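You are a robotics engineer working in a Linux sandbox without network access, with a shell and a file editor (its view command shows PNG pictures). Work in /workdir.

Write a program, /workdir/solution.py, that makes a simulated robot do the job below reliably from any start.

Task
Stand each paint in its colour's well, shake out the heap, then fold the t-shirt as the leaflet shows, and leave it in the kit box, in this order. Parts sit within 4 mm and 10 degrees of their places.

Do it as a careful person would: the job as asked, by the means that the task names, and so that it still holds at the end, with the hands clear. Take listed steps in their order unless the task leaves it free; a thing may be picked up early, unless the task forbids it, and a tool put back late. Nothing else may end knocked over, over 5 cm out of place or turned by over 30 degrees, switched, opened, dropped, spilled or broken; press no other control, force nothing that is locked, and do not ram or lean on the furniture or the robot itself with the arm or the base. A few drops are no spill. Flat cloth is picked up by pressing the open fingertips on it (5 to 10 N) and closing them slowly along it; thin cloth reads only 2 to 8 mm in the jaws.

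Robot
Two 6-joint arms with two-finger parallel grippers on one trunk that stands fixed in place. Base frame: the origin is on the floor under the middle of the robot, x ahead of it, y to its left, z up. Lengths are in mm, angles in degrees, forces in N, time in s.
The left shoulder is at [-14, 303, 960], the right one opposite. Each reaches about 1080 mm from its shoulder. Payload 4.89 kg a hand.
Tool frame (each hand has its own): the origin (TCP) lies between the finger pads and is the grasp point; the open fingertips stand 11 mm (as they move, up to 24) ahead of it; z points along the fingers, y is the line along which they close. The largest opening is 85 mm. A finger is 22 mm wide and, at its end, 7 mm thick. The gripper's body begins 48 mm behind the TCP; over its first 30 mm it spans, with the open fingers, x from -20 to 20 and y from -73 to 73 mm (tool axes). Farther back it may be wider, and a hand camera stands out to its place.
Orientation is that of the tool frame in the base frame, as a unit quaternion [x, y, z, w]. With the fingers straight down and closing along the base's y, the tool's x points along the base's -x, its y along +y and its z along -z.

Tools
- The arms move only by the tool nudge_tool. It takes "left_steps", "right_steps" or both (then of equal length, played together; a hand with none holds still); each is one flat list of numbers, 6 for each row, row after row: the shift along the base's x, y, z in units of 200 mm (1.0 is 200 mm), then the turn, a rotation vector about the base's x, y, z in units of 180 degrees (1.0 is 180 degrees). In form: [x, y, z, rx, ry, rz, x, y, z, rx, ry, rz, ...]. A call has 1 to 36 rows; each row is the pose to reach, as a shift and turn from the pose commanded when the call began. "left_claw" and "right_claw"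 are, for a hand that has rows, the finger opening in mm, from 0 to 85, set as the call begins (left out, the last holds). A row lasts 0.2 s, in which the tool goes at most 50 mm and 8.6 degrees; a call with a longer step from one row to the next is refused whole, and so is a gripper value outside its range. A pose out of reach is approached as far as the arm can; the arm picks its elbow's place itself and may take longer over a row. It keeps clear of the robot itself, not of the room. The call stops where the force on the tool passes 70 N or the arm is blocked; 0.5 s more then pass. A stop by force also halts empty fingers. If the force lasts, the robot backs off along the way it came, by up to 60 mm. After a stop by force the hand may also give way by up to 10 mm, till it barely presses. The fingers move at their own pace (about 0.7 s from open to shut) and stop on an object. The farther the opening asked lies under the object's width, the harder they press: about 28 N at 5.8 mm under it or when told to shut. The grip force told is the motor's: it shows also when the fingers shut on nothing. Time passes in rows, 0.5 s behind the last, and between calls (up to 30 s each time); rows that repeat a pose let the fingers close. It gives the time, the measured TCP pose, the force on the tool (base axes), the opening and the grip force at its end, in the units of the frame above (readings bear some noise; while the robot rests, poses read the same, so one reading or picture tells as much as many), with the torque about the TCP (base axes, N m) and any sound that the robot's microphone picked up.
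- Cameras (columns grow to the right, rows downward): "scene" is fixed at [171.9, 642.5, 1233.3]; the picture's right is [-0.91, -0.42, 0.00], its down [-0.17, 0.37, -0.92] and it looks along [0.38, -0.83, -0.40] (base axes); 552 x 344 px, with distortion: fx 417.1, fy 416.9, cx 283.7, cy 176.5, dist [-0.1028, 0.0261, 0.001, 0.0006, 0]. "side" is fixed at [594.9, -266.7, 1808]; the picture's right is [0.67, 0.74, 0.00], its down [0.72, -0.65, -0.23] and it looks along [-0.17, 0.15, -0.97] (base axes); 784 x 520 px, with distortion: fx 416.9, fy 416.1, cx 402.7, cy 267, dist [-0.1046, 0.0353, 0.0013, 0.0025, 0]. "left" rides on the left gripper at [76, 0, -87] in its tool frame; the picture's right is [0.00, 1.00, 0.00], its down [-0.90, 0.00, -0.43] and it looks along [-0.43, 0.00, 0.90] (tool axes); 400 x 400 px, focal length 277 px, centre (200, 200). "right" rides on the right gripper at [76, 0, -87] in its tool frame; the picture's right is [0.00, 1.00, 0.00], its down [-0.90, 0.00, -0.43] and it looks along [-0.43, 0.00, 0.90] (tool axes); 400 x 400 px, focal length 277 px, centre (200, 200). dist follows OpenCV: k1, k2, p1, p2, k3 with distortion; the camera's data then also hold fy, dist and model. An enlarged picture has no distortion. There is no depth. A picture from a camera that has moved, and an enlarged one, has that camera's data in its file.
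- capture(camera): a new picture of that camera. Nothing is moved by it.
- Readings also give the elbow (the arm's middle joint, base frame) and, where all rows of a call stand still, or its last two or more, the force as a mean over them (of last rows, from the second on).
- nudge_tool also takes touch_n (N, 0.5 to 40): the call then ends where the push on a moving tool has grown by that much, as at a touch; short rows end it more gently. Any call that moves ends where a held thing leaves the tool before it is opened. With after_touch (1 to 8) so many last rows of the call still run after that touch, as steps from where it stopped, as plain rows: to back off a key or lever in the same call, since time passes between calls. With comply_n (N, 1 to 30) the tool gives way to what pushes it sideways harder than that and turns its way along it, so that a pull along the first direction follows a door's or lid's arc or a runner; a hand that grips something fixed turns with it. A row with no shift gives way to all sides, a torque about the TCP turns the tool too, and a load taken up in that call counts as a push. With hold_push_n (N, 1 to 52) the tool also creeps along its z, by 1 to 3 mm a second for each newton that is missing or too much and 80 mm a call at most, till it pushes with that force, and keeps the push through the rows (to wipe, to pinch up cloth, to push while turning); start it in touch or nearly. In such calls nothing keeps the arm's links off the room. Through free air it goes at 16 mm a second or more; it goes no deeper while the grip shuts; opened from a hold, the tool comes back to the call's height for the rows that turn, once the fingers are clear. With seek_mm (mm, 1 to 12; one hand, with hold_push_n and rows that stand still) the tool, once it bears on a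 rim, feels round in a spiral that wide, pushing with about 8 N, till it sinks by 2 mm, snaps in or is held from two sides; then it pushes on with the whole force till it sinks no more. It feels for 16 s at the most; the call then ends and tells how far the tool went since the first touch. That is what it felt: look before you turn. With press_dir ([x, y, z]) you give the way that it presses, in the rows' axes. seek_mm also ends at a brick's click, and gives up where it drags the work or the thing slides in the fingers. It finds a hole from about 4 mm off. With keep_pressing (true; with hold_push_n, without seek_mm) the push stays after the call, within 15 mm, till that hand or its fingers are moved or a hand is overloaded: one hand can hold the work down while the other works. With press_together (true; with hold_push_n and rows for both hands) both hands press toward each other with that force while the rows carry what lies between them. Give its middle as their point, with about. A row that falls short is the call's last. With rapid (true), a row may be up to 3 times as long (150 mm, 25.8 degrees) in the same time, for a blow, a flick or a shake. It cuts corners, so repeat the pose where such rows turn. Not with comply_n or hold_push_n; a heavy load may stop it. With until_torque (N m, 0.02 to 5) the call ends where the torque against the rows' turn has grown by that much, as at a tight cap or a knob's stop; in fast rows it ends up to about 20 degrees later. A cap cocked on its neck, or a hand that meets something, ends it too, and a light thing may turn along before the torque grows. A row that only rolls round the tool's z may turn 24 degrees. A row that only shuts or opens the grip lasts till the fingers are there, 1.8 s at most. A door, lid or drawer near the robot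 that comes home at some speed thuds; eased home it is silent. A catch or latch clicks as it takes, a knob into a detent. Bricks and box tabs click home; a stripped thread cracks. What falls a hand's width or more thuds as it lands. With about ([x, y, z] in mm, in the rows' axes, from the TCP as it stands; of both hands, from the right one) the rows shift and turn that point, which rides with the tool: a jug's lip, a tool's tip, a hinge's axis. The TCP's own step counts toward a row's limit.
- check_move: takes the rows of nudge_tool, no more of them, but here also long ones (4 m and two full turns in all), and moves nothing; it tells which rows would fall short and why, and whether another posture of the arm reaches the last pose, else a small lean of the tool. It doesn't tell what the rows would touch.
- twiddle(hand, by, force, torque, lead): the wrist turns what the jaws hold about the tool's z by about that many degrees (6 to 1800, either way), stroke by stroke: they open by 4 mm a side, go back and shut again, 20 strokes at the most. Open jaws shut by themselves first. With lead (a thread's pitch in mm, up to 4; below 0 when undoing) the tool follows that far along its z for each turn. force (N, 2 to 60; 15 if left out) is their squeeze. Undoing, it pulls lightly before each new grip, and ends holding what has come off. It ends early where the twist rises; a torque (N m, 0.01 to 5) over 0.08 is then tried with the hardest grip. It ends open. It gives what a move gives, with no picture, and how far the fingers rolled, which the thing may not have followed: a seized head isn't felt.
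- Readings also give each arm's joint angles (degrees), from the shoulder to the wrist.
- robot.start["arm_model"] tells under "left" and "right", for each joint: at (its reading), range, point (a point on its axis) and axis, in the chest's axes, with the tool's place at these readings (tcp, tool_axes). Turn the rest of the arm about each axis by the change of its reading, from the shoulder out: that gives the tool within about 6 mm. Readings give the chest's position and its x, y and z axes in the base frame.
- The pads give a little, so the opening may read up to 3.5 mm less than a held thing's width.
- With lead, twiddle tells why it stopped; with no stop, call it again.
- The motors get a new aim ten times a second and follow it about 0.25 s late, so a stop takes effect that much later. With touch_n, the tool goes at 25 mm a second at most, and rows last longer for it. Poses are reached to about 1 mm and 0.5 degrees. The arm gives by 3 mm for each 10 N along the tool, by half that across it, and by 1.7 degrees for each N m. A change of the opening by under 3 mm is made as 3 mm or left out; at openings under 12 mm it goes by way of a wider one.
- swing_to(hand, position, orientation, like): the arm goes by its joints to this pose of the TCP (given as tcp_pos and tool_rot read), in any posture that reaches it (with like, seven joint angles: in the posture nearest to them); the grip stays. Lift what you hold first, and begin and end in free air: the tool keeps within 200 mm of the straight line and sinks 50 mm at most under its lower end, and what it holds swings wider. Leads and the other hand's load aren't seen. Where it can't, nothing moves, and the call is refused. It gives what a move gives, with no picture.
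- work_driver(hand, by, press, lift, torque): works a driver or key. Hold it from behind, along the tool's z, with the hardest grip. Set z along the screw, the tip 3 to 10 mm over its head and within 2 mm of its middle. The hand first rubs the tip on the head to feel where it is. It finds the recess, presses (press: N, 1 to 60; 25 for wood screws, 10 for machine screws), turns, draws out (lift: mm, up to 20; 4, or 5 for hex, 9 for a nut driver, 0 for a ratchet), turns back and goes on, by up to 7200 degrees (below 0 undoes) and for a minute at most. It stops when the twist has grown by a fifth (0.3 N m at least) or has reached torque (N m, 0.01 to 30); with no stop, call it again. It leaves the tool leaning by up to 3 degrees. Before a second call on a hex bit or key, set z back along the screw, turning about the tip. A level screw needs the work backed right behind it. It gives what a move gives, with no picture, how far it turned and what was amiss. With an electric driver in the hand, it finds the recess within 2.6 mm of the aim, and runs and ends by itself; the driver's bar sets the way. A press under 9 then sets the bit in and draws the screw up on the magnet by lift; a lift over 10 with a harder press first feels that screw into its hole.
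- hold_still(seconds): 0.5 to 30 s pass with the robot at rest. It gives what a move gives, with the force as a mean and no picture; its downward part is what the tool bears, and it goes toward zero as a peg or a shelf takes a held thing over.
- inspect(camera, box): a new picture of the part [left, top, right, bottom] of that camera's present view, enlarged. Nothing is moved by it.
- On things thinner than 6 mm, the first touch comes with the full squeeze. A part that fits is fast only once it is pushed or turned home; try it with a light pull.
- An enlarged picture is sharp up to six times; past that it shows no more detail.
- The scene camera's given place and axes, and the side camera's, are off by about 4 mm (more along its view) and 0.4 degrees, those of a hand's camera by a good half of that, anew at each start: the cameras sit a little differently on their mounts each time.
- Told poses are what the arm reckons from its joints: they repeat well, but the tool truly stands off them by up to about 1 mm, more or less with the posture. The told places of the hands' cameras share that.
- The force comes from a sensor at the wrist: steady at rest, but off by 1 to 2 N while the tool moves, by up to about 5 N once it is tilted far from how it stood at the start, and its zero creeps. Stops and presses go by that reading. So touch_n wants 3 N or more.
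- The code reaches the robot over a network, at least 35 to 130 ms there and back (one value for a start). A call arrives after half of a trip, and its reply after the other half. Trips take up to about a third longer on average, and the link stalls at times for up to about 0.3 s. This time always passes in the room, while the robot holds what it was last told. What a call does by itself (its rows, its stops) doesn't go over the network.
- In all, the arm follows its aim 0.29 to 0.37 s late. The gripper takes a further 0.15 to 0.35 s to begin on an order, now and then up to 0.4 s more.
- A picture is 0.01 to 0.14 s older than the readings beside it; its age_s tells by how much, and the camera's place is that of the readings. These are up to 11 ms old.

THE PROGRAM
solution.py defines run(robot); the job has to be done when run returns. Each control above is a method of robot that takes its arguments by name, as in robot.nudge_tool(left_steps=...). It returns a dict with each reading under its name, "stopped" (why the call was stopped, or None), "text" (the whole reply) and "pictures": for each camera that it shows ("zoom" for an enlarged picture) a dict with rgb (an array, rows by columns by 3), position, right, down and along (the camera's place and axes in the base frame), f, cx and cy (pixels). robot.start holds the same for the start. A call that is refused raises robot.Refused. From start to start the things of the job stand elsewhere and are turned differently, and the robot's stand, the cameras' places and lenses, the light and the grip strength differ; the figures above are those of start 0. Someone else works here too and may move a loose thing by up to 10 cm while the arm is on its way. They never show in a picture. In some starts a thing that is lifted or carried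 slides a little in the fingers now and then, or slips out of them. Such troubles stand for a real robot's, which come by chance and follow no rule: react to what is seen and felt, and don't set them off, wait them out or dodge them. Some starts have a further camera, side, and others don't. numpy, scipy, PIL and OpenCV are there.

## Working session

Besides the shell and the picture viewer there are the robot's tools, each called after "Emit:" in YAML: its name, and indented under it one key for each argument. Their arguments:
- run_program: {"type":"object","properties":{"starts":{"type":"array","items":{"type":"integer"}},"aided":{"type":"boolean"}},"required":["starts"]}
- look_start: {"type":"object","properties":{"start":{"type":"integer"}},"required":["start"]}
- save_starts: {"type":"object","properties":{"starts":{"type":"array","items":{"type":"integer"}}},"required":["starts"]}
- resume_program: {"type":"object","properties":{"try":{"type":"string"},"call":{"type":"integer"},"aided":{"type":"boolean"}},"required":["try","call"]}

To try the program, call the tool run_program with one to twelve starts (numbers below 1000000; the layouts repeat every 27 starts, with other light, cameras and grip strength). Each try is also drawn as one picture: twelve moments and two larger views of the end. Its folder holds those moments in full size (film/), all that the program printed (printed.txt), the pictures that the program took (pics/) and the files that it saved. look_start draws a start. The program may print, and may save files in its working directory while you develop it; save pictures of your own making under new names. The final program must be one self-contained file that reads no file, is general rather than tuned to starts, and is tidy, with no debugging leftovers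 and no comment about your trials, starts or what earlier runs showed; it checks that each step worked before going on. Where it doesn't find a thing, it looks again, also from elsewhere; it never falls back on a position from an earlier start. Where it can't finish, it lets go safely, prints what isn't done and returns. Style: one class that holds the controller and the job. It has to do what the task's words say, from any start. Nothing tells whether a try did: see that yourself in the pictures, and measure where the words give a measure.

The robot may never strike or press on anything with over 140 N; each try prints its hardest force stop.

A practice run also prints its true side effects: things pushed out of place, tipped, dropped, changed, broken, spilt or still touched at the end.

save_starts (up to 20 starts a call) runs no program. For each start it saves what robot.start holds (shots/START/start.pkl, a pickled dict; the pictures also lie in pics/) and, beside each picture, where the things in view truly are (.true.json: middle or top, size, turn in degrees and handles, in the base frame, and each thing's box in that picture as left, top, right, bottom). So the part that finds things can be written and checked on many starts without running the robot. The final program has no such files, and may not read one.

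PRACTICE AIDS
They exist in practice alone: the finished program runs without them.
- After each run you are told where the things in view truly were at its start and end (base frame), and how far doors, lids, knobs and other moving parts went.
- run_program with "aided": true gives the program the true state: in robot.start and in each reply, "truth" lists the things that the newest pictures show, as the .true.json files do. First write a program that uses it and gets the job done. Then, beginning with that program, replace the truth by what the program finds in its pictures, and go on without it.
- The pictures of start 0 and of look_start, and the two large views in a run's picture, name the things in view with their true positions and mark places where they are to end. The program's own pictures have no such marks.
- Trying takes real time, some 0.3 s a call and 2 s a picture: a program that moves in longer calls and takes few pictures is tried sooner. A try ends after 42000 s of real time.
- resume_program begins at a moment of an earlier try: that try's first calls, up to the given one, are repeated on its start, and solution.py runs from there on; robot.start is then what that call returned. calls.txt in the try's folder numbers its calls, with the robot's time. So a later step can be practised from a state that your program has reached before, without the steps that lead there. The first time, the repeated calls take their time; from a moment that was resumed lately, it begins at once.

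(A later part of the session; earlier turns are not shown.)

View /workdir/view/m.png

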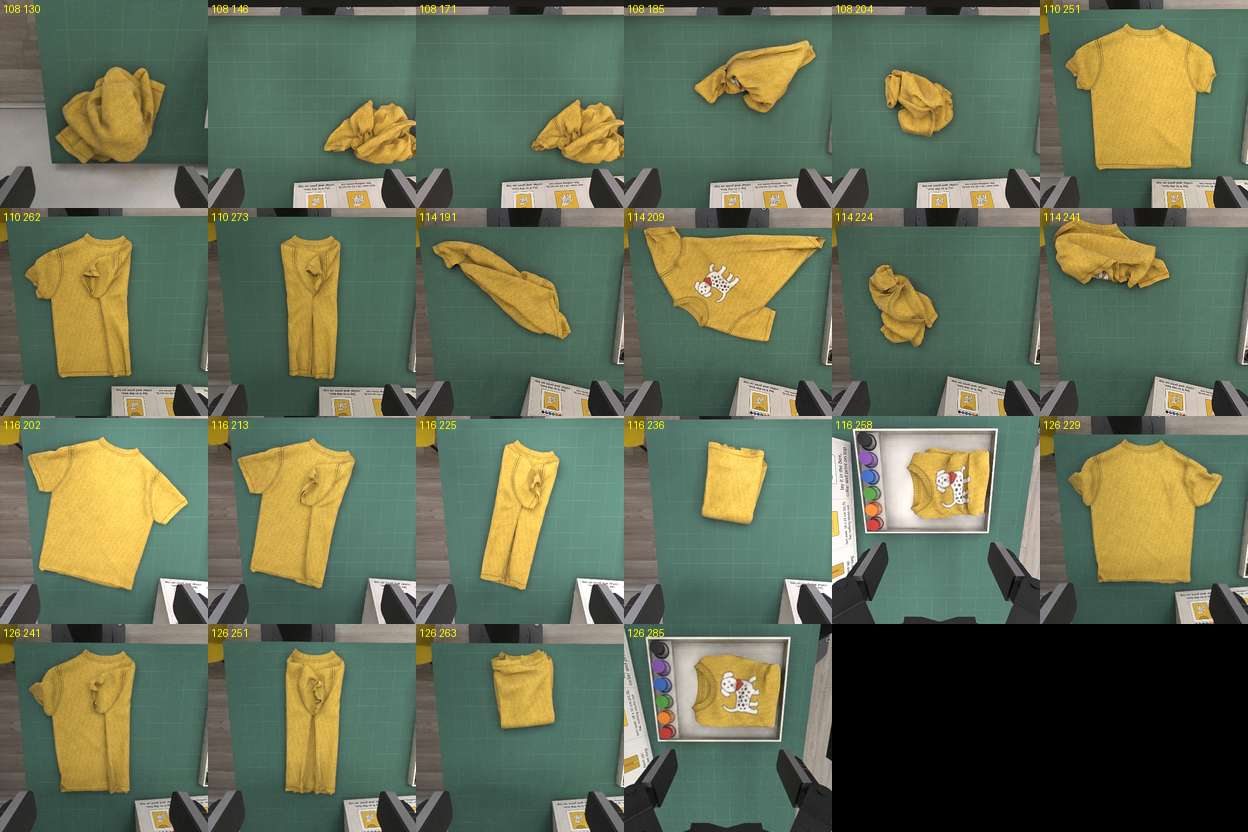

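```bash
cd /workdir; wc -l src/*.py; cat src/a_geometry.py src/b_vision.py
```

```text
  270 src/a_geometry.py
  254 src/b_vision.py
  134 src/c_control.py
  181 src/d_box.py
  301 src/e_cloth.py
   42 src/x_cloth.py
   24 src/x_paints.py
   33 src/x_table.py
 1239 total
"""Stands the paints in their wells, then shakes out the t-shirt, folds it and lays it in the kit box.

A pose is (x, y, z, yaw, lean x, lean y): the fingers point straight down, close across the yaw's
heading, and are then leant by so many degrees toward x and y. A place is (x, y, yaw) on the table.
"""
import itertools
import time

import cv2
import numpy as np
from scipy.optimize import least_squares, minimize
from scipy.spatial.transform import Rotation

TABLE, FLOOR, BAR, RIM, LID, SEAT = 740.0, 745.0, 760.0, 774.0, 788.0, 799.0
SIDE = {"left": 1, "right": -1}
OTHER = {"left": "right", "right": "left"}
UP = np.array([0.0, 0.0, 1.0])
RISE = np.array([0.0, 0.0, 1.0, 0.0, 0.0, 0.0])
CAMERA = np.array([76.0, 0.0, -87.0])
FAST, APART, TALL = 85, 65, 270

BOX = np.array([128.0, 169.0])
WELLS = np.array([(41 * k - 102.5, 140.5) for k in range(6)])
HUES = {"red": 0, "orange": 23, "green": 116, "blue": 222, "purple": 264, "shirt": 44, "table": 164}
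COLOURS = [*HUES, "black", "pale"]
PAINTS = ["red", "orange", "green", "blue", "purple", "black"]

# The flat shirt, along it from the collar line and across it from its middle; then its size when folded.
LENGTH, BODY = 430, 160
HALF = np.array([(18, 0), (0, 52), (30, 145), (75, 255), (165, 205), (145, BODY), (LENGTH, BODY)], float)
SHIRT = np.concatenate([HALF, HALF[:0:-1] * (1, -1)])
FOLDED = np.array([220.0, 180.0])


class Miss(Exception):
    """A step did not work out."""


def vec(*values):
    return np.array(values, float)


def norm(v):
    return np.linalg.norm(v, axis=-1)


def unit(v):
    v = np.asarray(v, float)
    return v / np.maximum(norm(v), 1e-9)[..., None]


def heading(angle):
    return np.stack([np.cos(np.radians(angle)), np.sin(np.radians(angle))], -1)


def bearing(v):
    return np.degrees(np.arctan2(v[..., 1], v[..., 0]))


def wrap(angle, period=360):
    return (angle + period / 2) % period - period / 2


def excess(value, limit):
    return np.maximum(value - limit, 0)


def put(place, points):
    """Points given in the frame of a place, in the base frame."""
    return place[:2] + np.asarray(points) @ heading(place[2] + vec(0, 90))


def local(place, points):
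    return (np.asarray(points) - place[:2]) @ heading(place[2] + vec(0, 90)).T


def grid(low, high, cell):
    lines = (np.arange(a, b + cell / 2, cell, dtype=np.float32) for a, b in zip(low, high))
    return np.stack(np.meshgrid(*lines, indexing="ij"), -1)


def rectangle(half):
    return half * np.array([(-1, -1), (1, -1), (1, 1), (-1, 1)])


def along(polygon, step):
    sides = zip(polygon, np.roll(polygon, -1, 0))
    return np.concatenate([np.linspace(a, b, int(norm(b - a) / step) + 1, endpoint=False) for a, b in sides])


def pose(xy, z, yaw=0, lean=0):
    return vec(xy[0], xy[1], z, yaw, *(lean * heading(yaw)))


def axes(q):
    zero = np.zeros_like(q[..., 3])
    lean = Rotation.from_rotvec(np.stack([q[..., 5], -q[..., 4], zero], -1), degrees=True)
    yaw = Rotation.from_rotvec(np.stack([zero, zero, q[..., 3]], -1), degrees=True)
    return (lean * yaw).as_matrix() * vec(-1, 1, -1)


def tip_of(q):
    return q[..., :3] + 24 * axes(q)[..., 2]


def drawn_in(width):
    """How far the fingertips draw back when they open this wide."""
    return 13 * (width / 85) ** 2.6


def over(xy, z, yaw=0, lean=-12):
    """The pose that has the hand's camera at this point."""
    q = pose(xy, z, yaw, lean)
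    q[:3] -= axes(q) @ CAMERA
    return q


def foot(hand):
    return vec(60, 420 * SIDE[hand], 960)


def outward(hand, xy):
    return bearing(np.asarray(xy)[..., :2] - foot(hand)[:2])


def natural(hand, xy, yaw, period=360):
    """The same yaw, as near as can be to the middle of the wrist's range."""
    middle = outward(hand, xy) + SIDE[hand] * 15
    return middle + wrap(yaw - middle, period)


def arm(hand, poses):
    """Stretch, wrist roll and a chain of balls (x, y, z, radius) of the arm for each pose."""
    q = np.atleast_2d(poses)
    frame, tcp, base = axes(q), q[:, :3], np.tile(foot(hand), (len(q), 1))
    x, z = frame[..., 0], frame[..., 2]
    w3 = tcp - 242 * z
    radius = norm((w3 - base)[:, :2])
    pan = bearing(w3 - base) + SIDE[hand] * np.degrees(np.arcsin(np.minimum(134 / radius, 1)))
    ahead = np.c_[heading(pan), np.zeros(len(q))]
    link = unit(np.cross(z, np.cross(UP, ahead)))
    n = SIDE[hand] * np.cross(UP, ahead)
    w2 = w3 - 100 * link
    w1 = w2 + 134 * n
    stretch = np.where(radius > 170, norm(w1 - base), 0.0)
    roll = np.degrees(np.arctan2((np.cross(z, link) * x).sum(1), -(link * x).sum(1)))
    roll = q[:, 3] - pan + wrap(roll - q[:, 3] + pan)
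    bend = np.arccos(np.clip((stretch**2 + 425**2 - 392**2) / (850 * stretch + 1e-9), -1, 1))
    lift = (np.arctan2(((w1 - base) * ahead).sum(1), (w1 - base)[:, 2]) - bend)[:, None]
    elbow = base + 425 * (np.sin(lift) * ahead + np.cos(lift) * UP)
    links = [(base - 160 * UP, base + 10 * UP, 65), (base, base - 150 * n, 60),
             (base - 138 * n, elbow - 138 * n, 50), (elbow - 150 * n, elbow, 58),
             (elbow, w1, 42), (w1 + 20 * n, w2, 42), (w2 - 20 * link, w3, 42),
             (w3 - 20 * z, tcp - 75 * z, 42), (tcp + frame @ CAMERA, tcp + frame @ vec(40, 0, -110), 25),
             (tcp + frame @ vec(0, 45, -55), tcp + frame @ vec(0, -45, -55), 22)]
    balls = [np.c_[a + (b - a) * f, np.full(len(q), r)] for a, b, r in links for f in np.linspace(0, 1, 6)]
    return stretch, roll, np.stack(balls, 1)


def gaps(a, b):
    """The distance from each ball of the chain a to the chain b, pose by pose."""
    a, b = np.float32(a), np.float32(b)
    p, q = a[..., :3], b[..., :3]
    square = (p * p).sum(2)[:, :, None] + (q * q).sum(2)[:, None] - 2 * p @ q.transpose(0, 2, 1)
    return (np.sqrt(np.maximum(square, 0)) - a[:, :, None, 3] - b[:, None, :, 3]).min(2)


def strain(hand, poses, other=None, leaflet=None):
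    """How far each pose is from being easy for the arm, and clear of the other arm and of the leaning leaflet."""
    stretch, roll, balls = arm(hand, poses)
    cost = 5 * excess(stretch, 800) + 3 * excess(215, stretch) + 3 * excess(abs(roll), 155)
    cost += 3 * excess(30, gaps(balls[:, :18], balls[:, 36:]).min(1))
    cost += 3 * excess(TABLE + 30, (balls[:, 24:, 2] - balls[:, 24:, 3]).min(1))
    if other is not None:
        cost += 2 * excess(APART, gaps(balls, arm(OTHER[hand], other)[2]).min(1))
    if leaflet is not None:
        height, radius = balls[:, 24:, 2] - TABLE, balls[:, 24:, 3]
        beside = lookup(leaflet, balls[:, 24:, :2] - np.multiply.outer(np.minimum(height, TALL) - radius, (0.45, 0)))
        cost += 2 * excess(radius + 20, np.hypot(excess(beside, 0), excess(height, TALL))).max(1)
    return cost


def leeway(hand, q, work):
    """How near each ball of the arm in this pose comes to the other arm in any of the work's poses."""
    return gaps(arm(hand, q)[2], arm(OTHER[hand], work)[2]).min(0)


def aside(hand, work):
    """A resting pose that leaves the other arm room for these poses."""
    spots = [vec(x, y * SIDE[hand]) for x, y in ((580, 480), (540, 620), (420, 760), (250, 860), (560, 380))]
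    rests = [pose(xy, 1120, outward(hand, xy)) for xy in spots]
    return min(rests, key=lambda rest: (excess(2 * APART, leeway(hand, rest, work))**3).sum())


def vantage(hand, xy, height):
    """The pose from which the hand's camera looks at this point from as nearly above as is easy."""
    slants = np.arange(0, 46, 5)
    q = np.array([over(xy - height * np.tan(np.radians(slant)) * heading(yaw), TABLE + height, yaw, 0.8 * slant - 12)
                  for slant in slants for yaw in (0, outward(hand, xy))])
    return q[(strain(hand, q) + np.repeat(slants, 2) + abs(q[:, 3]) / 20).argmin()]


def overhead(hand, xy, z, yaw):
    """The yaw, this one if it is easy, at which the hand's camera can be right above this point."""
    q = np.array([over(xy, z, natural(hand, xy, yaw + turn), 0) for turn in (0, 90, -90, 180)])
    return q[(strain(hand, q, aside(OTHER[hand], q)) + (0, 10, 10, 10)).argmin(), 3]


def in_air(hand, tip, yaw, twist, near):
    """Poses, with their costs, that have the fingertips at this point (x, y, height over the table)."""
    middle = outward(hand, tip)
    leans = [(0, 0), near[4:]] + [size * heading(middle + way) for size in (8, 16, 26, 36, 48, 60)
                                  for way in (0, 35, -35, 75, -75, 130, -130, 180)]
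    q = np.array([(*tip + TABLE * UP, yaw + turn, *lean) for turn in {-twist, 0, twist} for lean in leans])
    q[:, :3] -= 24 * axes(q)[..., 2]
    lean = norm(q[:, 4:])
    return q, 0.4 * lean + lean**2 / 200 + 0.5 * abs(q[:, 3] - yaw) + 0.3 * norm((q - near)[:, 3:])


def on_table(xy, yaw, width, twist):
    """Poses, with their costs, that set both open fingertips on the table, one on each side of xy."""
    leans = (0, 4, -4, 8, -8, *range(-38, -8, 6), *range(14, 39, 6))
    turn, lean = (a.ravel() for a in np.meshgrid(np.arange(-twist, twist + 1, 15), leans))
    ahead = heading(yaw + turn)
    q = np.c_[xy + ahead * np.clip(lean, -10, 10)[:, None], TABLE + 11 * abs(np.sin(np.radians(lean))),
              yaw + turn, lean[:, None] * ahead]
    q[:, :3] -= (24 - drawn_in(width)) * axes(q)[..., 2]
    return q, abs(lean) + lean**2 / 50 + 0.6 * abs(turn)


def easiest(options, leaflet):
    """Of each hand's poses and costs, the poses that go best together."""
    ranked = {}
    for hand, (q, cost) in options.items():
        cost = cost + strain(hand, q, leaflet=leaflet)
        order = cost.argsort()[:28]
        ranked[hand] = q[order], cost[order]
    picks = (0, 0)
    if len(options) == 2:
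        (a, cost_a), (b, cost_b) = ((arm(hand, q)[2], cost) for hand, (q, cost) in ranked.items())
        if gaps(a[:1], b[:1]).min() < APART:
            costs = cost_a[:, None] + cost_b + [2 * excess(APART, gaps(balls[None], b).min(1)) for balls in a]
            picks = np.unravel_index(costs.argmin(), costs.shape)
    return {hand: ranked[hand][0][pick] for hand, pick in zip(options, picks)}


def route(starts, tracks, twist, leaflet):
    """The hands' paths from their starts along tracks: rows of the fingertips' x, y, height and turn."""
    paths = {hand: [starts[hand]] for hand in tracks}
    for rows in zip(*tracks.values()):
        options = {hand: in_air(hand, vec(*row[:3]), starts[hand][3] + row[3], twist, paths[hand][-1])
                   for hand, row in zip(tracks, rows)}
        for hand, q in easiest(options, leaflet).items():
            paths[hand].append(q)
    return paths


def effort(paths, leaflet):
    """The greatest strain on the way, when the hands go through these poses in step."""
    dense = {hand: np.concatenate(np.linspace(path[:-1], path[1:], 8)) for hand, path in paths.items()}
    return max(strain(hand, dense[hand], dense.get(OTHER[hand]), leaflet).max() for hand in dense)


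def arch(start, end, drop, height=0.35, turn=0):
    """The track on which an edge is folded over."""
    rise = height * norm(end - start)
    return [(*start + f * (end - start), drop * f + rise * np.sin(np.pi * f), f * turn) for f in (0.12, 0.3, 0.5, 0.7, 0.88, 1)]


MAP = grid((100, -600), (1100, 1100), 2)
def project(view, points):
    d = np.asarray(points, np.float32) - np.float32(view["position"])
    depth = d @ np.float32(view["along"])
    uv = np.stack([d @ np.float32(view[axis]) for axis in ("right", "down")], -1) / np.maximum(depth, 1)[..., None]
    uv = uv * view["f"] + (view["cx"], view["cy"])
    uv[depth <= 1] = -1e4
    return np.float32(uv.clip(-1e4, 1e4))


def sample(view, xy, z, image=None):
    """What the picture shows at these points of a level plane."""
    uv = project(view, np.concatenate([xy, np.full_like(xy[..., :1], z)], -1)) - 0.5
    return cv2.remap(view["rgb"] if image is None else image, uv[..., 0], uv[..., 1], cv2.INTER_LINEAR)


def chroma(image):
    image = cv2.GaussianBlur(image.astype(np.float32), (0, 0), 1)
    return image / (image.sum(-1, keepdims=True) + 12)


def green(image):
    c = chroma(image)
    return c[..., 1] - c[..., 0] > 0.05


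def yellow(image):
    c = chroma(image)
    return (c[..., 0] - c[..., 2] > 0.2) & (c[..., 1] - c[..., 2] > 0.12)


def coloured(image, white, colour):
    """Where the image has this colour, given how the box's white looks in it."""
    hue, saturation, value = cv2.split(cv2.cvtColor(np.float32(image / white), cv2.COLOR_RGB2HSV))
    label = abs(wrap(hue[..., None] - vec(*HUES.values()))).argmin(-1)
    label[(saturation < 0.26) | (value < 0.22)] = COLOURS.index("black")
    label[(saturation < 0.26) & (value > 0.54) | (value == 0)] = COLOURS.index("pale")
    return label == COLOURS.index(colour)


def disc(size):
    return cv2.getStructuringElement(cv2.MORPH_ELLIPSE, (size, size))


def share(mask, size):
    """The part of a disc round each cell that the mask fills."""
    return cv2.filter2D(np.float32(mask), -1, disc(size) / disc(size).sum(), borderType=cv2.BORDER_CONSTANT)


def peak(score, xy):
    index = np.unravel_index(score.argmax(), score.shape)
    return score[index], np.float64(xy[index])


def find_circle(view, white, colour, xy, z, radius, reach):
    """The middle of a lid or ring of this colour near xy, or None."""
    patch = xy + grid((-reach - 25,) * 2, (reach + 25,) * 2, 0.25)
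    image = sample(view, patch, z)
    likeness = np.clip(2 - 3.2 * (image / white).max(-1), 0, 1) if colour == "black" else coloured(image, white, colour)
    out = norm(grid((-25, -25), (25, 25), 0.25)) - radius
    kernel = -out * np.exp(-out**2 / 4) / (out + radius + 1)
    response = cv2.filter2D(np.float32(likeness), -1, kernel / kernel[out < 0].sum())
    score, middle = peak(response * (norm(patch - xy) <= reach), patch)
    if hasattr(find_circle, 'seen'): find_circle.seen = score  #dev
    return middle if score > 0.4 else None


def white_of(view, box):
    pixels = sample(view, put(box, grid(-BOX + 8, BOX - 8, 4)), RIM).reshape(-1, 3)
    pixels = pixels[pixels.min(1) > 70]
    return np.percentile(pixels if len(pixels) else view["rgb"].reshape(-1, 3), 65, axis=0)


def well_shares(view, box, white):
    """How much of each paint's colour each well shows."""
    patches = [sample(view, put(box, well + grid((-14, -14), (14, 14), 2)), BAR) for well in WELLS]
    return np.array([[coloured(patch, white, colour).mean() for colour in PAINTS] for patch in patches])


def fit_box(view, guess, level):
    """The place near a guess where the box's outline lies on the picture's edges."""
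    edge = along(rectangle(BOX), 4)
    normals = np.sign(edge) * (abs(edge) >= BOX - 1e-6)
    solid = cv2.GaussianBlur(np.float32(~green(view["rgb"])), (0, 0), 3)
    light = np.minimum(view["rgb"][..., 0], np.float32(1.5 * level))

    def mismatch(fit, image, reach):
        inner, outer = (put(fit, edge * (1 + fit[3] / 170) + way * reach * normals)[None] for way in (-1, 1))
        return (sample(view, outer, RIM, image) - sample(view, inner, RIM, image)).mean()

    fit = vec(*guess, 0)
    for image, reach in ((solid, 10), (light, 3), (light, 1)):
        simplex = np.vstack([fit, fit + reach * np.diag((1, 1, 0.4, 0.3 * (image is light)))])
        options = {"initial_simplex": simplex, "xatol": 0.05}
        fit = minimize(mismatch, fit, (image, reach), "Nelder-Mead", options=options).x
    return fit[:3]


def find_box(view):
    """The box's place, with the wells toward its y, or None."""
    xy = MAP[::3, ::3]
    image = sample(view, xy, RIM)
    table = green(image)
    if table.sum() < 500:
        return None
    level = np.median(image[table][:, 1])
    pale = np.float32(np.clip(image[..., 0] / level - 0.6, 0, 1) * ~table)
    window, scores = grid((-240, -240), (240, 240), 6), []
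    for yaw in range(0, 180, 3):
        out = (abs(local(vec(0, 0, yaw), window)) - BOX).max(-1)
        inner, outer = (out < 0) & (out > -24), (out > 4) & (out < 24)
        template = np.float32(inner / inner.sum() - outer / outer.sum())
        scores.append(cv2.filter2D(pale, -1, template, borderType=cv2.BORDER_CONSTANT))
    places, score = np.dstack([xy, 3 * np.argmax(scores, 0)]), np.max(scores, 0)
    fits = []
    for _ in range(4):
        guess = peak(score, places)[1]
        score[norm(xy - guess[:2]) < 22] = 0
        box = fit_box(view, guess, level)
        for place in (box, box - (0, 0, 180)):
            shares = well_shares(view, place, white_of(view, box))
            if len(set(shares.argmax(1)[shares.max(1) > 0.45])) >= 5:
                fits.append((shares.max(1).sum(), *place))
    return vec(*max(fits)[1:]) if fits else None


def lookup(field, xy):
    """A map's values at these points."""
    cell = np.float32((np.reshape(xy, (1, -1, 2)) - MAP[0, 0]) / 2).reshape(-1, 1, 2)
    parts = [cv2.remap(field, part[..., 1], part[..., 0], cv2.INTER_LINEAR, borderMode=cv2.BORDER_REPLICATE)
             for part in np.array_split(cell, len(cell) // 30000 + 1)]
    return np.concatenate(parts).reshape(np.shape(xy)[:-1])


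def depth_in(mask):
    """How far each point of the map is inside the mask; below zero outside."""
    inside, outside = (cv2.distanceTransform(np.uint8(part), cv2.DIST_L2, 5) for part in (mask, ~mask))
    return 2 * (inside - outside) - np.float32(2 * mask - 1)


def lay_out(room):
    """Places for the flat shirt, for turning the box and for the box to wait, given the distance to obstacles."""
    spots, choices = grid((200, -160), (320, 200), 10), []
    needed = np.vstack([along(SHIRT, 30), (LENGTH - 20, BODY + 45), (LENGTH + 25, BODY + 45)])
    for yaw in (0, -5, -10, -15, -20):
        clear = np.minimum(lookup(room, spots[:, :, None] + put(vec(0, 0, yaw), needed)), 25)
        front = np.minimum(lookup(room, spots), 60)
        merit = clear.min(-1) + clear.mean(-1) + 0.2 * front - 0.03 * spots[..., 0] - 0.08 * abs(spots[..., 1] + 30) + yaw / 2
        choices.append((merit.max(), *peak(merit, spots)[1], yaw))
    spot = vec(*max(choices)[1:])
    lanes = grid((400, -100), (520, spot[1] + 560), 10)
    lane = lanes[np.minimum(lookup(room, lanes[:, 20:]).min(1), 230).argmax(), :17]
    hub = peak(np.minimum(lookup(room, lane), 230) - 0.05 * abs(lane[:, 1]), lane)[1]
    return spot, hub, vec(hub[0], spot[1] + 450, -90)


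def contours(mask):
    return cv2.findContours(np.uint8(mask), cv2.RETR_EXTERNAL, cv2.CHAIN_APPROX_NONE)[0]


def filled(contour):
    return cv2.fillPoly(np.zeros(MAP.shape[:2], np.uint8), [contour], 1) > 0


def outline(mask):
    cells = max(contours(mask), key=len)[:, 0]
    return np.float64(MAP[cells[:, 1], cells[:, 0]])


def find_cloth(view, z=TABLE + 4):
    """The shirt on the map: the largest yellow patch that has the table round it, or None."""
    image = sample(view, MAP, z)
    table = green(image)
    top = cv2.findNonZero(cv2.erode(np.uint8(table), disc(5)))
    if top is None:
        return None
    cloth = cv2.morphologyEx(np.uint8(yellow(image) & filled(cv2.convexHull(top))), cv2.MORPH_CLOSE, disc(5))
    patches = [filled(contour) for contour in contours(cloth) if cv2.contourArea(contour) > 1500]
    patches = [patch for patch in patches if table[cv2.dilate(np.uint8(patch), disc(11)) > patch].mean() > 0.2]
    return max(patches, key=np.sum, default=None)


def find_leaflet(view, room):
    """For each point of the map, its distance from what stands on the table beyond the box."""
    standing = filled(cv2.convexHull(cv2.findNonZero(np.uint8(room > 10)))) & (room < 0) & (MAP[..., 0] > 500)
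    heap = find_cloth(view)
    if heap is not None:
        standing &= depth_in(heap) < -16
    standing = max(contours(cv2.morphologyEx(np.uint8(standing), cv2.MORPH_OPEN, disc(11))), key=cv2.contourArea, default=None)
    return None if standing is None else -depth_in(filled(standing))


def print_area(view, cloth):
    """How much of the print shows, in square mm."""
    plain = yellow(sample(view, MAP, TABLE + 4))
    return 4 * (~plain & (depth_in(cloth) > 8)).sum()


def find_tip(cloth, merit, shunned):
    """The sharp point of the outline that has most merit, and the way into the cloth from it."""
    points = outline(cloth)
    score = merit(points) - 150 * lookup(share(cloth, 31), points) - 2 * excess(195, points[:, 0])
    tip = points[(score - sum(300 * (norm(points - xy) < 60) for xy in shunned)).argmax()]
    return tip, unit(MAP[cloth & (norm(MAP - tip) < 45)].mean(0) - tip)


def find_hem(cloth, yaw):
    """How badly the far end of the cloth fits a hem with straight sides, and the shirt's place by that hem."""
    depth = depth_in(cloth)
    edge = along(np.array([(LENGTH - 160, BODY), (LENGTH, BODY), (LENGTH, -BODY), (LENGTH - 160, -BODY)]), 8)
    edge = edge[edge[:, 0] > LENGTH - 160]
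    corners = cv2.approxPolyDP(np.float32(outline(cloth)), 8, True)[:, 0]
    fits = [(np.inf, 0, 0, yaw)]
    for a, b in itertools.permutations(np.float64(corners), 2):
        turn = yaw + wrap(bearing(a - b) - 90 - yaw)
        place = vec(*(a + b) / 2 - LENGTH * heading(turn), turn)
        if abs(turn - yaw) < 45 and abs(norm(a - b) - 2 * BODY) < 70 and lookup(depth, put(place, (LENGTH - 80, 0))) > 50:
            fit = least_squares(lambda change: lookup(depth, put(place + change - 1, edge)), np.ones(3),
                                diff_step=0.3, loss="soft_l1", f_scale=3)
            if abs(turn + fit.x[2] - yaw) < 40:
                fits.append((abs(fit.fun).mean(), *place + fit.x - 1))
    misfit, *place = min(fits)
    return misfit, vec(*place)


def nearest(cloth, xy, inset):
    """The point nearest to xy that lies so far inside the cloth."""
    points = MAP[depth_in(cloth) > inset]
    return np.float64(points[norm(points - xy).argmin()])


def edge_of(cloth, shirt, axis, way, band):
    """How far the cloth reaches one way along an axis of the shirt, within a band across that axis."""
    points = local(shirt, outline(cloth))
    points = points[(points[:, 1 - axis] > band[0]) & (points[:, 1 - axis] < band[1]), axis]
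    if not len(points):
        raise Miss("the t-shirt is not where it was")
    return np.median(points[way * points > (way * points).max() - 14]) + way


def find_cuff(cloth, shirt, side, inset):
    """Where to pinch the sleeve of this side, in the shirt's frame."""
    points = local(shirt, MAP[depth_in(cloth) > inset])
    points = points[(side * points[:, 1] > BODY - 60) & (points[:, 0] < 110 + side * points[:, 1] - 140)]
    reach = points @ heading(side * 61)
    return points[reach > reach.max() - 6].mean(0)


def find_packet(view, box):
    """The points of the cloth that lies in or on the box, in the box's frame, and which of them show the print."""
    xy = grid(-BOX - 60, BOX + 60, 2)
    plain = yellow(sample(view, put(box, xy), FLOOR + 14)) & (abs(xy - (0, 150)) > (BOX[0], 32)).any(-1)
    cloth = np.zeros(plain.shape, np.uint8)
    cv2.fillPoly(cloth, sorted(contours(cv2.morphologyEx(np.uint8(plain), cv2.MORPH_OPEN, disc(3))), key=cv2.contourArea)[-1:], 1)
    return xy[cloth > 0], ~plain[cloth > 0]
```

```bash
cd /workdir; cat src/c_control.py src/d_box.py
```

```text
class Job:
    """The two arms' controller, and the job that is done with it."""

    def __init__(self, robot):
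        self.robot = robot
        self.state = robot.start
        self.box = self.white = self.leaflet = self.spot = self.hub = self.park = None
        self.bias, self.pinching, self.ends, self.shunned = {}, [], [], []
        self.fussy = True
        self.t0 = time.time()  #dev
        self.truth = {t['name']: t for t in robot.start.get('truth', [])}  #dev
        self.file = open('log.txt', 'w')  #dev

#dev{
    def note(self, *a):
        print(*a, file=self.file, flush=True)

    def log(self, s):
        st = self.state
        self.note(f"[{st['t']:.1f}s real {time.time()-self.t0:.0f}] {s} " + ' '.join(f"{h[0].upper()}{self.at(h).round().astype(int).tolist()} o{st[h+'_opening']} F{st[h+'_force']}" for h in SIDE))
        if hasattr(self.robot, 'tag'): self.robot.tag = s

    def shirt(self):
        t = self.truth.get('yellow t-shirt')
        if t: self.note('    shirt', np.int32(t['own_corners']).tolist(), t['neck'], t['lies_open'], t['top_z'])
        return t

#dev}
    # The controller

    def call(self, name, **args):
        reply = getattr(self.robot, name)(**args)
        if "left_tcp_pos" in reply:
            self.state = reply
        if reply.get('truth'): self.truth.update({t['name']: t for t in reply['truth']})  #dev
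        if reply.get('stopped'): self.note('  stopped:', reply['stopped'][:110])  #dev
        return reply

    def at(self, hand):
        frame = Rotation.from_quat(self.state[hand + "_tool_rot"]).as_matrix()
        lean = np.degrees(np.arccos(np.clip(-frame[2, 2], -1, 1))) * unit(frame[:2, 2])
        ahead = Rotation.from_rotvec([-lean[1], lean[0], 0], degrees=True).apply(-frame[:, 0])
        joints = self.state[hand + "_joint angles"]
        near = SIDE[hand] * (joints[6] - joints[0])
        return vec(*self.state[hand + "_tcp_pos"], near + wrap(bearing(ahead) - near), *lean)

    def force(self, hand):
        return vec(*self.state[hand + "_force"])

    def opening(self, hand):
        return self.state[hand + "_opening"]

    def play(self, paths, claws=None, **options):
        """Runs through lists of poses, one for each hand; tells whether it came to their ends."""
        origins = {hand: self.at(hand) for hand in paths}
        for first in range(0, len(next(iter(paths.values()))), 36):
            args = dict(options)
            for hand, path in paths.items():
                origin, rows = path[first - 1] if first else origins[hand], np.array(path[first:first + 36])
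                turns = Rotation.from_matrix(axes(rows) @ axes(origin).T).as_rotvec() / np.pi
                args[hand + "_steps"] = np.c_[(rows - origin)[:, :3] / 200, turns].ravel().tolist()
                if claws and hand in claws:
                    args[hand + "_claw"] = float(claws[hand])
            if self.call("nudge_tool", **args)["stopped"]:
                return False
        for h in paths:  #dev
            if np.abs(self.at(h) - paths[h][-1]).max() > 6: self.note('  SHORT', h, (self.at(h) - paths[h][-1]).round())  #dev
        return all(abs(self.at(hand) - path[-1]).max() < 12 for hand, path in paths.items())

    def move(self, goals, step=45, claws=None, wait=0, rest=0, **options):
        """Takes each hand through its goal poses, at step mm a row, with still rows before and after."""
        goals = {hand: goal if isinstance(goal, list) else [goal] for hand, goal in goals.items()}
        paths = {hand: [self.at(hand)] * (wait + 1) for hand in goals}
        turn = 8.2 * max(1, step / 45)
        for k in range(max(map(len, goals.values()))):
            legs = {hand: goal[min(k, len(goal) - 1)] - paths[hand][-1] for hand, goal in goals.items()}
            rows = int(0.999 + max(max(norm(d[:3]) / step, (abs(d[3]) + norm(d[4:])) / turn) for d in legs.values()))
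            for hand, leg in legs.items():
                paths[hand] += list(paths[hand][-1] + np.outer(np.linspace(0, 1, rows + 1)[1:], leg))
        if step > 48:
            options["rapid"] = True
        return self.play({hand: path[1:] + path[-1:] * max(rest, len(path) < 2) for hand, path in paths.items()}, claws, **options)

    def go(self, goals, **options):
        if not self.move(goals, **options):
            raise Miss("an arm did not get where it was sent")

    def grip(self, claws, rows=1, **options):
        for hand, opening in claws.items():
            options.update({hand + "_claw": float(opening), hand + "_steps": [0.0] * 6 * rows})
        self.call("nudge_tool", **options)

    def release(self, hands, width, rise=60):
        self.move({hand: self.at(hand) + rise * RISE for hand in hands}, claws=dict.fromkeys(hands, width), wait=4, step=30)

    def snap(self, camera):
        return self.call("capture", camera=camera)["pictures"][camera]

    def reach(self, goals, width, work=()):
        """Takes open hands to these poses, above all on the table and clear of each other; an idle hand makes room."""
        start = {hand: self.at(hand) + excess(LID + 60, self.at(hand)[2]) * RISE for hand in SIDE}
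        ends = dict(goals)
        for hand in goals:
            if OTHER[hand] not in goals:
                poses = [*np.linspace(start[hand], goals[hand], 6), *work]
                idle = start[OTHER[hand]]
                in_way = idle[2] < TABLE + 300 or leeway(OTHER[hand], idle, poses).min() < APART + 25
                ends[OTHER[hand]] = aside(OTHER[hand], poses) if in_way else idle
        stops = {hand: [(start[hand] + ends[hand]) / 2, ends[hand], start[hand], aside(hand, ends[OTHER[hand]])]
                 for hand in SIDE}
        ways = ({hand: [start[hand], stop, ends[hand]] for hand, stop in zip(SIDE, pair)}
                for pair in itertools.product(*stops.values()))
        paths = min(ways, key=lambda way: effort(way, self.leaflet) + sum(norm(np.diff(path, axis=0)).sum() for path in way.values()) / 100)
        return self.move(paths, claws=dict.fromkeys(goals, width), step=FAST, rest=1)

    def plan(self, pinches, tracks, width, twist=0, hands=None):
        """The easiest paths on which a hand each takes a pinch (x, y, yaw) along a track."""
        plans = []
        for order in [hands] if hands else itertools.permutations(SIDE, len(pinches)):
            for spins in itertools.product((0, 180), repeat=len(pinches)):
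                starts = easiest({hand: on_table(pinch[:2], natural(hand, pinch, pinch[2] + spin), width, twist)
                                  for hand, pinch, spin in zip(order, pinches, spins)}, self.leaflet)
                paths = route(starts, dict(zip(order, tracks)), twist, self.leaflet)
                cost = effort(paths, self.leaflet)
                for hand, path in paths.items():
                    leans = norm(np.array(path)[:, 4:])
                    cost += (leans.mean() + leans[0]) / 2 + abs(arm(hand, path)[1]).max() / 24
                plans.append((cost, paths))
        return min(plans, key=lambda option: option[0])[1]

    def look(self, hand, q, width=85):
        self.reach({hand: q}, width)
        return self.snap(hand)

    # The box and the paints

    def survey(self):
        """Finds the box from above, and shares out the free part of the table."""
        for shift in ((0, 0), (110, -130), (0, 180)):
            self.reach({hand: over(vec(370, 130 + 190 * side) + shift, TABLE + 720, 0, -8) for hand, side in SIDE.items()}, 85)
            views = [self.snap(hand) for hand in ("right", "left")]
            found = [box for box in map(find_box, views) if box is not None]
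            if found:
                break
        else:
            raise Miss("the kit box is not to be seen")
        self.box = found[0]
        free = (abs(local(self.box, MAP)) - BOX).max(-1) < 22
        for view in views:
            free |= green(sample(view, MAP, TABLE))
        room = depth_in(cv2.morphologyEx(np.uint8(free), cv2.MORPH_CLOSE, disc(9)) > 0)
        self.spot, self.hub, self.park = lay_out(room)
        self.leaflet = find_leaflet(views[0], room)
        self.log(f'survey {self.box.round(1)} spot {self.spot} hub {self.hub} park {self.park}')  #dev

    def see_box(self, hand):
        """Looks at the box from close above, and follows it if it has been moved."""
        for height in (410, 410, 700, 410, 700, 410):
            yaw = natural(hand, self.box, self.box[2], 180)
            view = self.look(hand, over(put(self.box, (0, -25)), TABLE + height, yaw))
            last, box = self.box, find_box(view)
            if box is not None:
                self.box, self.white = box, white_of(view, box)
                if height < 500 and norm((box - last)[:2]) < 25:
                    return view
        raise Miss("the kit box is not to be seen")

    def pinpoint(self, hand, colour, xy, z, radius, reach, yaw):
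        """The middle of a lid or a well's ring, as seen from right above it."""
        for _ in range(3):
            view = self.look(hand, over(xy, z + 190, yaw, 0), 44)
            middle = find_circle(view, white_of(view, self.box), colour, xy, z, radius, reach)
            if middle is None:
                break
            if norm(middle - xy) < 12:
                return middle - put(vec(0, 0, yaw), self.bias.get(hand, (0, 0)))
            xy = middle
        raise Miss(f"the {colour} paint or its well is not where it was")

    def calibrate(self, hand, colour, xy):
        """Finds how the camera sits on its mount, by looking at one lid from two opposite sides."""
        yaw = natural(hand, xy, outward(hand, xy) + 105 * SIDE[hand])
        first, second = (self.pinpoint(hand, colour, xy, LID, 15, 25, turn) for turn in (yaw, yaw - 180 * SIDE[hand]))
        if norm(first - second) > 18:
            raise Miss("the paint moved while it was looked at")
        self.bias[hand] = local(vec(0, 0, yaw), (first - second) / 2)
        self.log(f'bias {self.bias[hand].round(2)}')  #dev

    def loose_paints(self, view, wells):
        """Where each paint is that does not stand in its well; None where it is not seen."""
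        xy = put(self.box, grid(-BOX - 110, BOX + 110, 1))
        image, inside = sample(view, xy, LID), (abs(local(self.box, xy)) < BOX).all(-1)
        eye = np.array(view["position"])
        below = eye[:2] + (xy - eye[:2]) * (eye[2] - BAR) / (eye[2] - LID)
        places = {}
        for colour, well in wells.items():
            well, mask = put(self.box, well), coloured(image, self.white, colour)
            lid = norm(xy - well) < 10.5
            if mask[lid].mean() < 0.9 or np.ptp(np.percentile((image[lid] / self.white).max(1), (4, 96))) > 0.2:
                mask &= norm(below - well) > 22
                score, middle = peak((share(mask, 25) - 0.7 * share(mask, 61)) * (0.5 + 0.5 * inside), xy)
                places[colour] = middle if score > 0.25 else None
        return places

    def stand_paints(self):
        """Stands the paints in their wells, those nearest to the wells first, with the hand that has it easier."""
        spots = put(self.box, [*WELLS[::5], *rectangle(vec(70, 90))])
        work = {side: [q for xy in spots for yaw in [natural(side, xy, self.box[2], 180)]
                       for q in (pose(xy, LID, yaw), over(xy, LID + 190, overhead(side, xy, LID + 190, yaw), 0))]
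                for side in SIDE}
        hands = sorted(SIDE, key=lambda side: strain(side, work[side], aside(OTHER[side], work[side])).max())
        self.reach({hands[1]: aside(hands[1], work[hands[0]]), hands[0]: self.at(hands[0])}, 85)
        wells, misses = None, 0
        for _ in range(20):
            hand = hands[misses % 6 > 3]
            try:
                view = self.see_box(hand)
                wells = wells or dict(zip(PAINTS, WELLS[well_shares(view, self.box, self.white).argmax(0)]))
                loose = self.loose_paints(view, wells)
                self.log(f'box {self.box.round(1)} loose ' + str({k: v if v is None else local(self.box, v).round().tolist() for k, v in loose.items()}))  #dev
                if not loose:
                    return
                seen = {colour: xy for colour, xy in loose.items() if xy is not None}
                if not seen:
                    raise Miss(f"the {' and the '.join(loose)} paint is not to be seen")
                colour = sorted(seen, key=lambda name: -local(self.box, seen[name])[1])[misses // 2 % len(seen)]
                if hand not in self.bias:
                    self.calibrate(hand, colour, seen[colour])
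                self.stand_paint(hand, colour, seen.pop(colour), wells[colour], list(seen.values()))
                misses = 0
            except Miss as miss:
                misses += 1
                self.log(f'MISS {miss}')  #dev
                self.let_go()
        raise Miss("not all paints stand in their wells")

    def stand_paint(self, hand, colour, lid, well, others):
        """Takes a paint by its lid and stands it in its well; one that is askew is first stood on the box's floor."""
        well = put(self.box, well)
        yaw = natural(hand, (lid + well) / 2, self.box[2], 180)
        well = self.pinpoint(hand, colour, well, BAR, 19.5, 9, overhead(hand, well, BAR + 190, yaw))
        lid = self.pinpoint(hand, colour, lid, LID, 15, 30, overhead(hand, lid, LID + 190, yaw))
        raised = (abs(local(self.box, lid) - (0, 148)) < (BOX[0], 36)).all()
        self.go({hand: [pose(lid, SEAT + 70, yaw), pose(lid, SEAT + 22 + 15 * raised, yaw)]}, step=25, rest=1)
        self.go({hand: pose(lid, SEAT + 5 * raised, yaw)}, touch_n=6)
        self.grip({hand: 24})
        self.log(f'gripped {colour} {lid.round(1)} {self.truth.get(colour + " fabric paint", {}).get("centre")}')  #dev
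        if not 27 < self.opening(hand) < 41:
            raise Miss(f"the {colour} paint is not between the fingers")
        if not raised and self.opening(hand) < 32.5:
            before = well - 45 * heading(self.box[2] + 90)
            crowded = any(norm(np.linspace(lid, before, 30) - other).min() < 44 for other in others)
            z = SEAT + (52 if crowded or (abs(local(self.box, lid)) > BOX).any() else 26)
            if self.move({hand: [pose(xy, z, yaw) for xy in (lid, before, well)]}, step=25, rest=1):
                self.move({hand: pose(well, SEAT + 20, yaw)}, step=15, rest=1)
                self.move({hand: pose(well, SEAT - 0.5, yaw)}, touch_n=4)
                self.log(f'down {self.at(hand).round(1)}')  #dev
                if self.at(hand)[2] > SEAT + 10 and self.opening(hand) > 27:
                    self.grip({hand: 24}, 2, hold_push_n=7, seek_mm=4)
                    self.log(f'SEEK {self.at(hand).round(1)} {self.state["text"][:300]}')  #dev
        if self.opening(hand) < 27:
            raise Miss(f"the {colour} paint slipped out of the fingers")
        if norm(self.at(hand)[:2] - well) > 6 or self.at(hand)[2] > SEAT + 8 or raised:
            free = self.free_floor(others)
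            self.move({hand: [pose(xy, SEAT + 60, yaw) for xy in (self.at(hand), free)] + [pose(free, SEAT + 8, yaw)]}, step=25)
            self.move({hand: pose(free, SEAT - 14, yaw)}, touch_n=4)
            self.log('set on the floor')  #dev
        self.release([hand], 42)

    def free_floor(self, others):
        """The point of the box's floor that is farthest from the other loose paints, and near the wells."""
        spots = put(self.box, grid((-60, -70), (60, 50), 10))
        room = np.min([norm(spots - other) for other in others] + [np.full(spots.shape[:2], 80)], 0)
        return peak(room - 0.05 * norm(spots - put(self.box, (0, 50))), spots)[1]

    def slide_box(self, goal):
        """Takes the box by the bar that has the wells, and slides it to a place; it is turned at the hub."""
        for _ in range(8):
            self.see_box("left")
            start, end = self.box, vec(*goal[:2], self.box[2] + wrap(goal[2] - self.box[2]))
            self.log(f'box at {start.round()} goal {end.round()}')  #dev
            if norm((end - start)[:2]) < 12 and abs(end - start)[2] < 5:
                return
            keys = [start, end]
            if abs(end - start)[2] > 20:
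                keys[1:1] = vec(*self.hub, start[2]), vec(*self.hub, end[2])
            places = np.vstack([start] + [np.linspace(a, b, 2 + int(max(norm((b - a)[:2]) / 30, abs(b - a)[2] / 6)))[1:]
                                          for a, b in zip(keys, keys[1:])])
            options = []
            for x, spin in itertools.product((-20.5, 20.5), (0, 180)):
                yaw = natural("left", put(start, (x, 141.5)), start[2] + spin) - start[2]
                path = np.array([pose(put(place, (x, 141.5)), BAR + 10, place[2] + yaw) for place in places])
                easy = np.cumprod(strain("left", path) < 15).sum()
                options.append((easy - abs(arm("left", path)[1]).max() / 300, path[:easy]))
            path = max(options, key=lambda option: option[0])[1]
            if len(path) < 2:
                break
            self.reach({"left": path[0] + 75 * RISE}, 76, path)
            self.go({"left": path[0] + 30 * RISE}, step=20)
            if self.move({"left": path[0]}, touch_n=8):
                self.grip({"left": 40})
                self.log('bar')  #dev
                if 46 < self.opening("left") < 60:
                    self.move({"left": list(path[1:])}, step=48)
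                    self.box = places[len(path) - 1]
                self.log(f'slid to {self.box.round()}')  #dev
            self.release(["left"], 72, 80)
        raise Miss("the kit box does not slide")

    def let_go(self):
        """Opens the hands that are down at the table, and lifts them."""
        for hand in SIDE:
            if self.at(hand)[2] < LID + 80:
                self.release([hand], min(self.opening(hand) + 14, 85))
```

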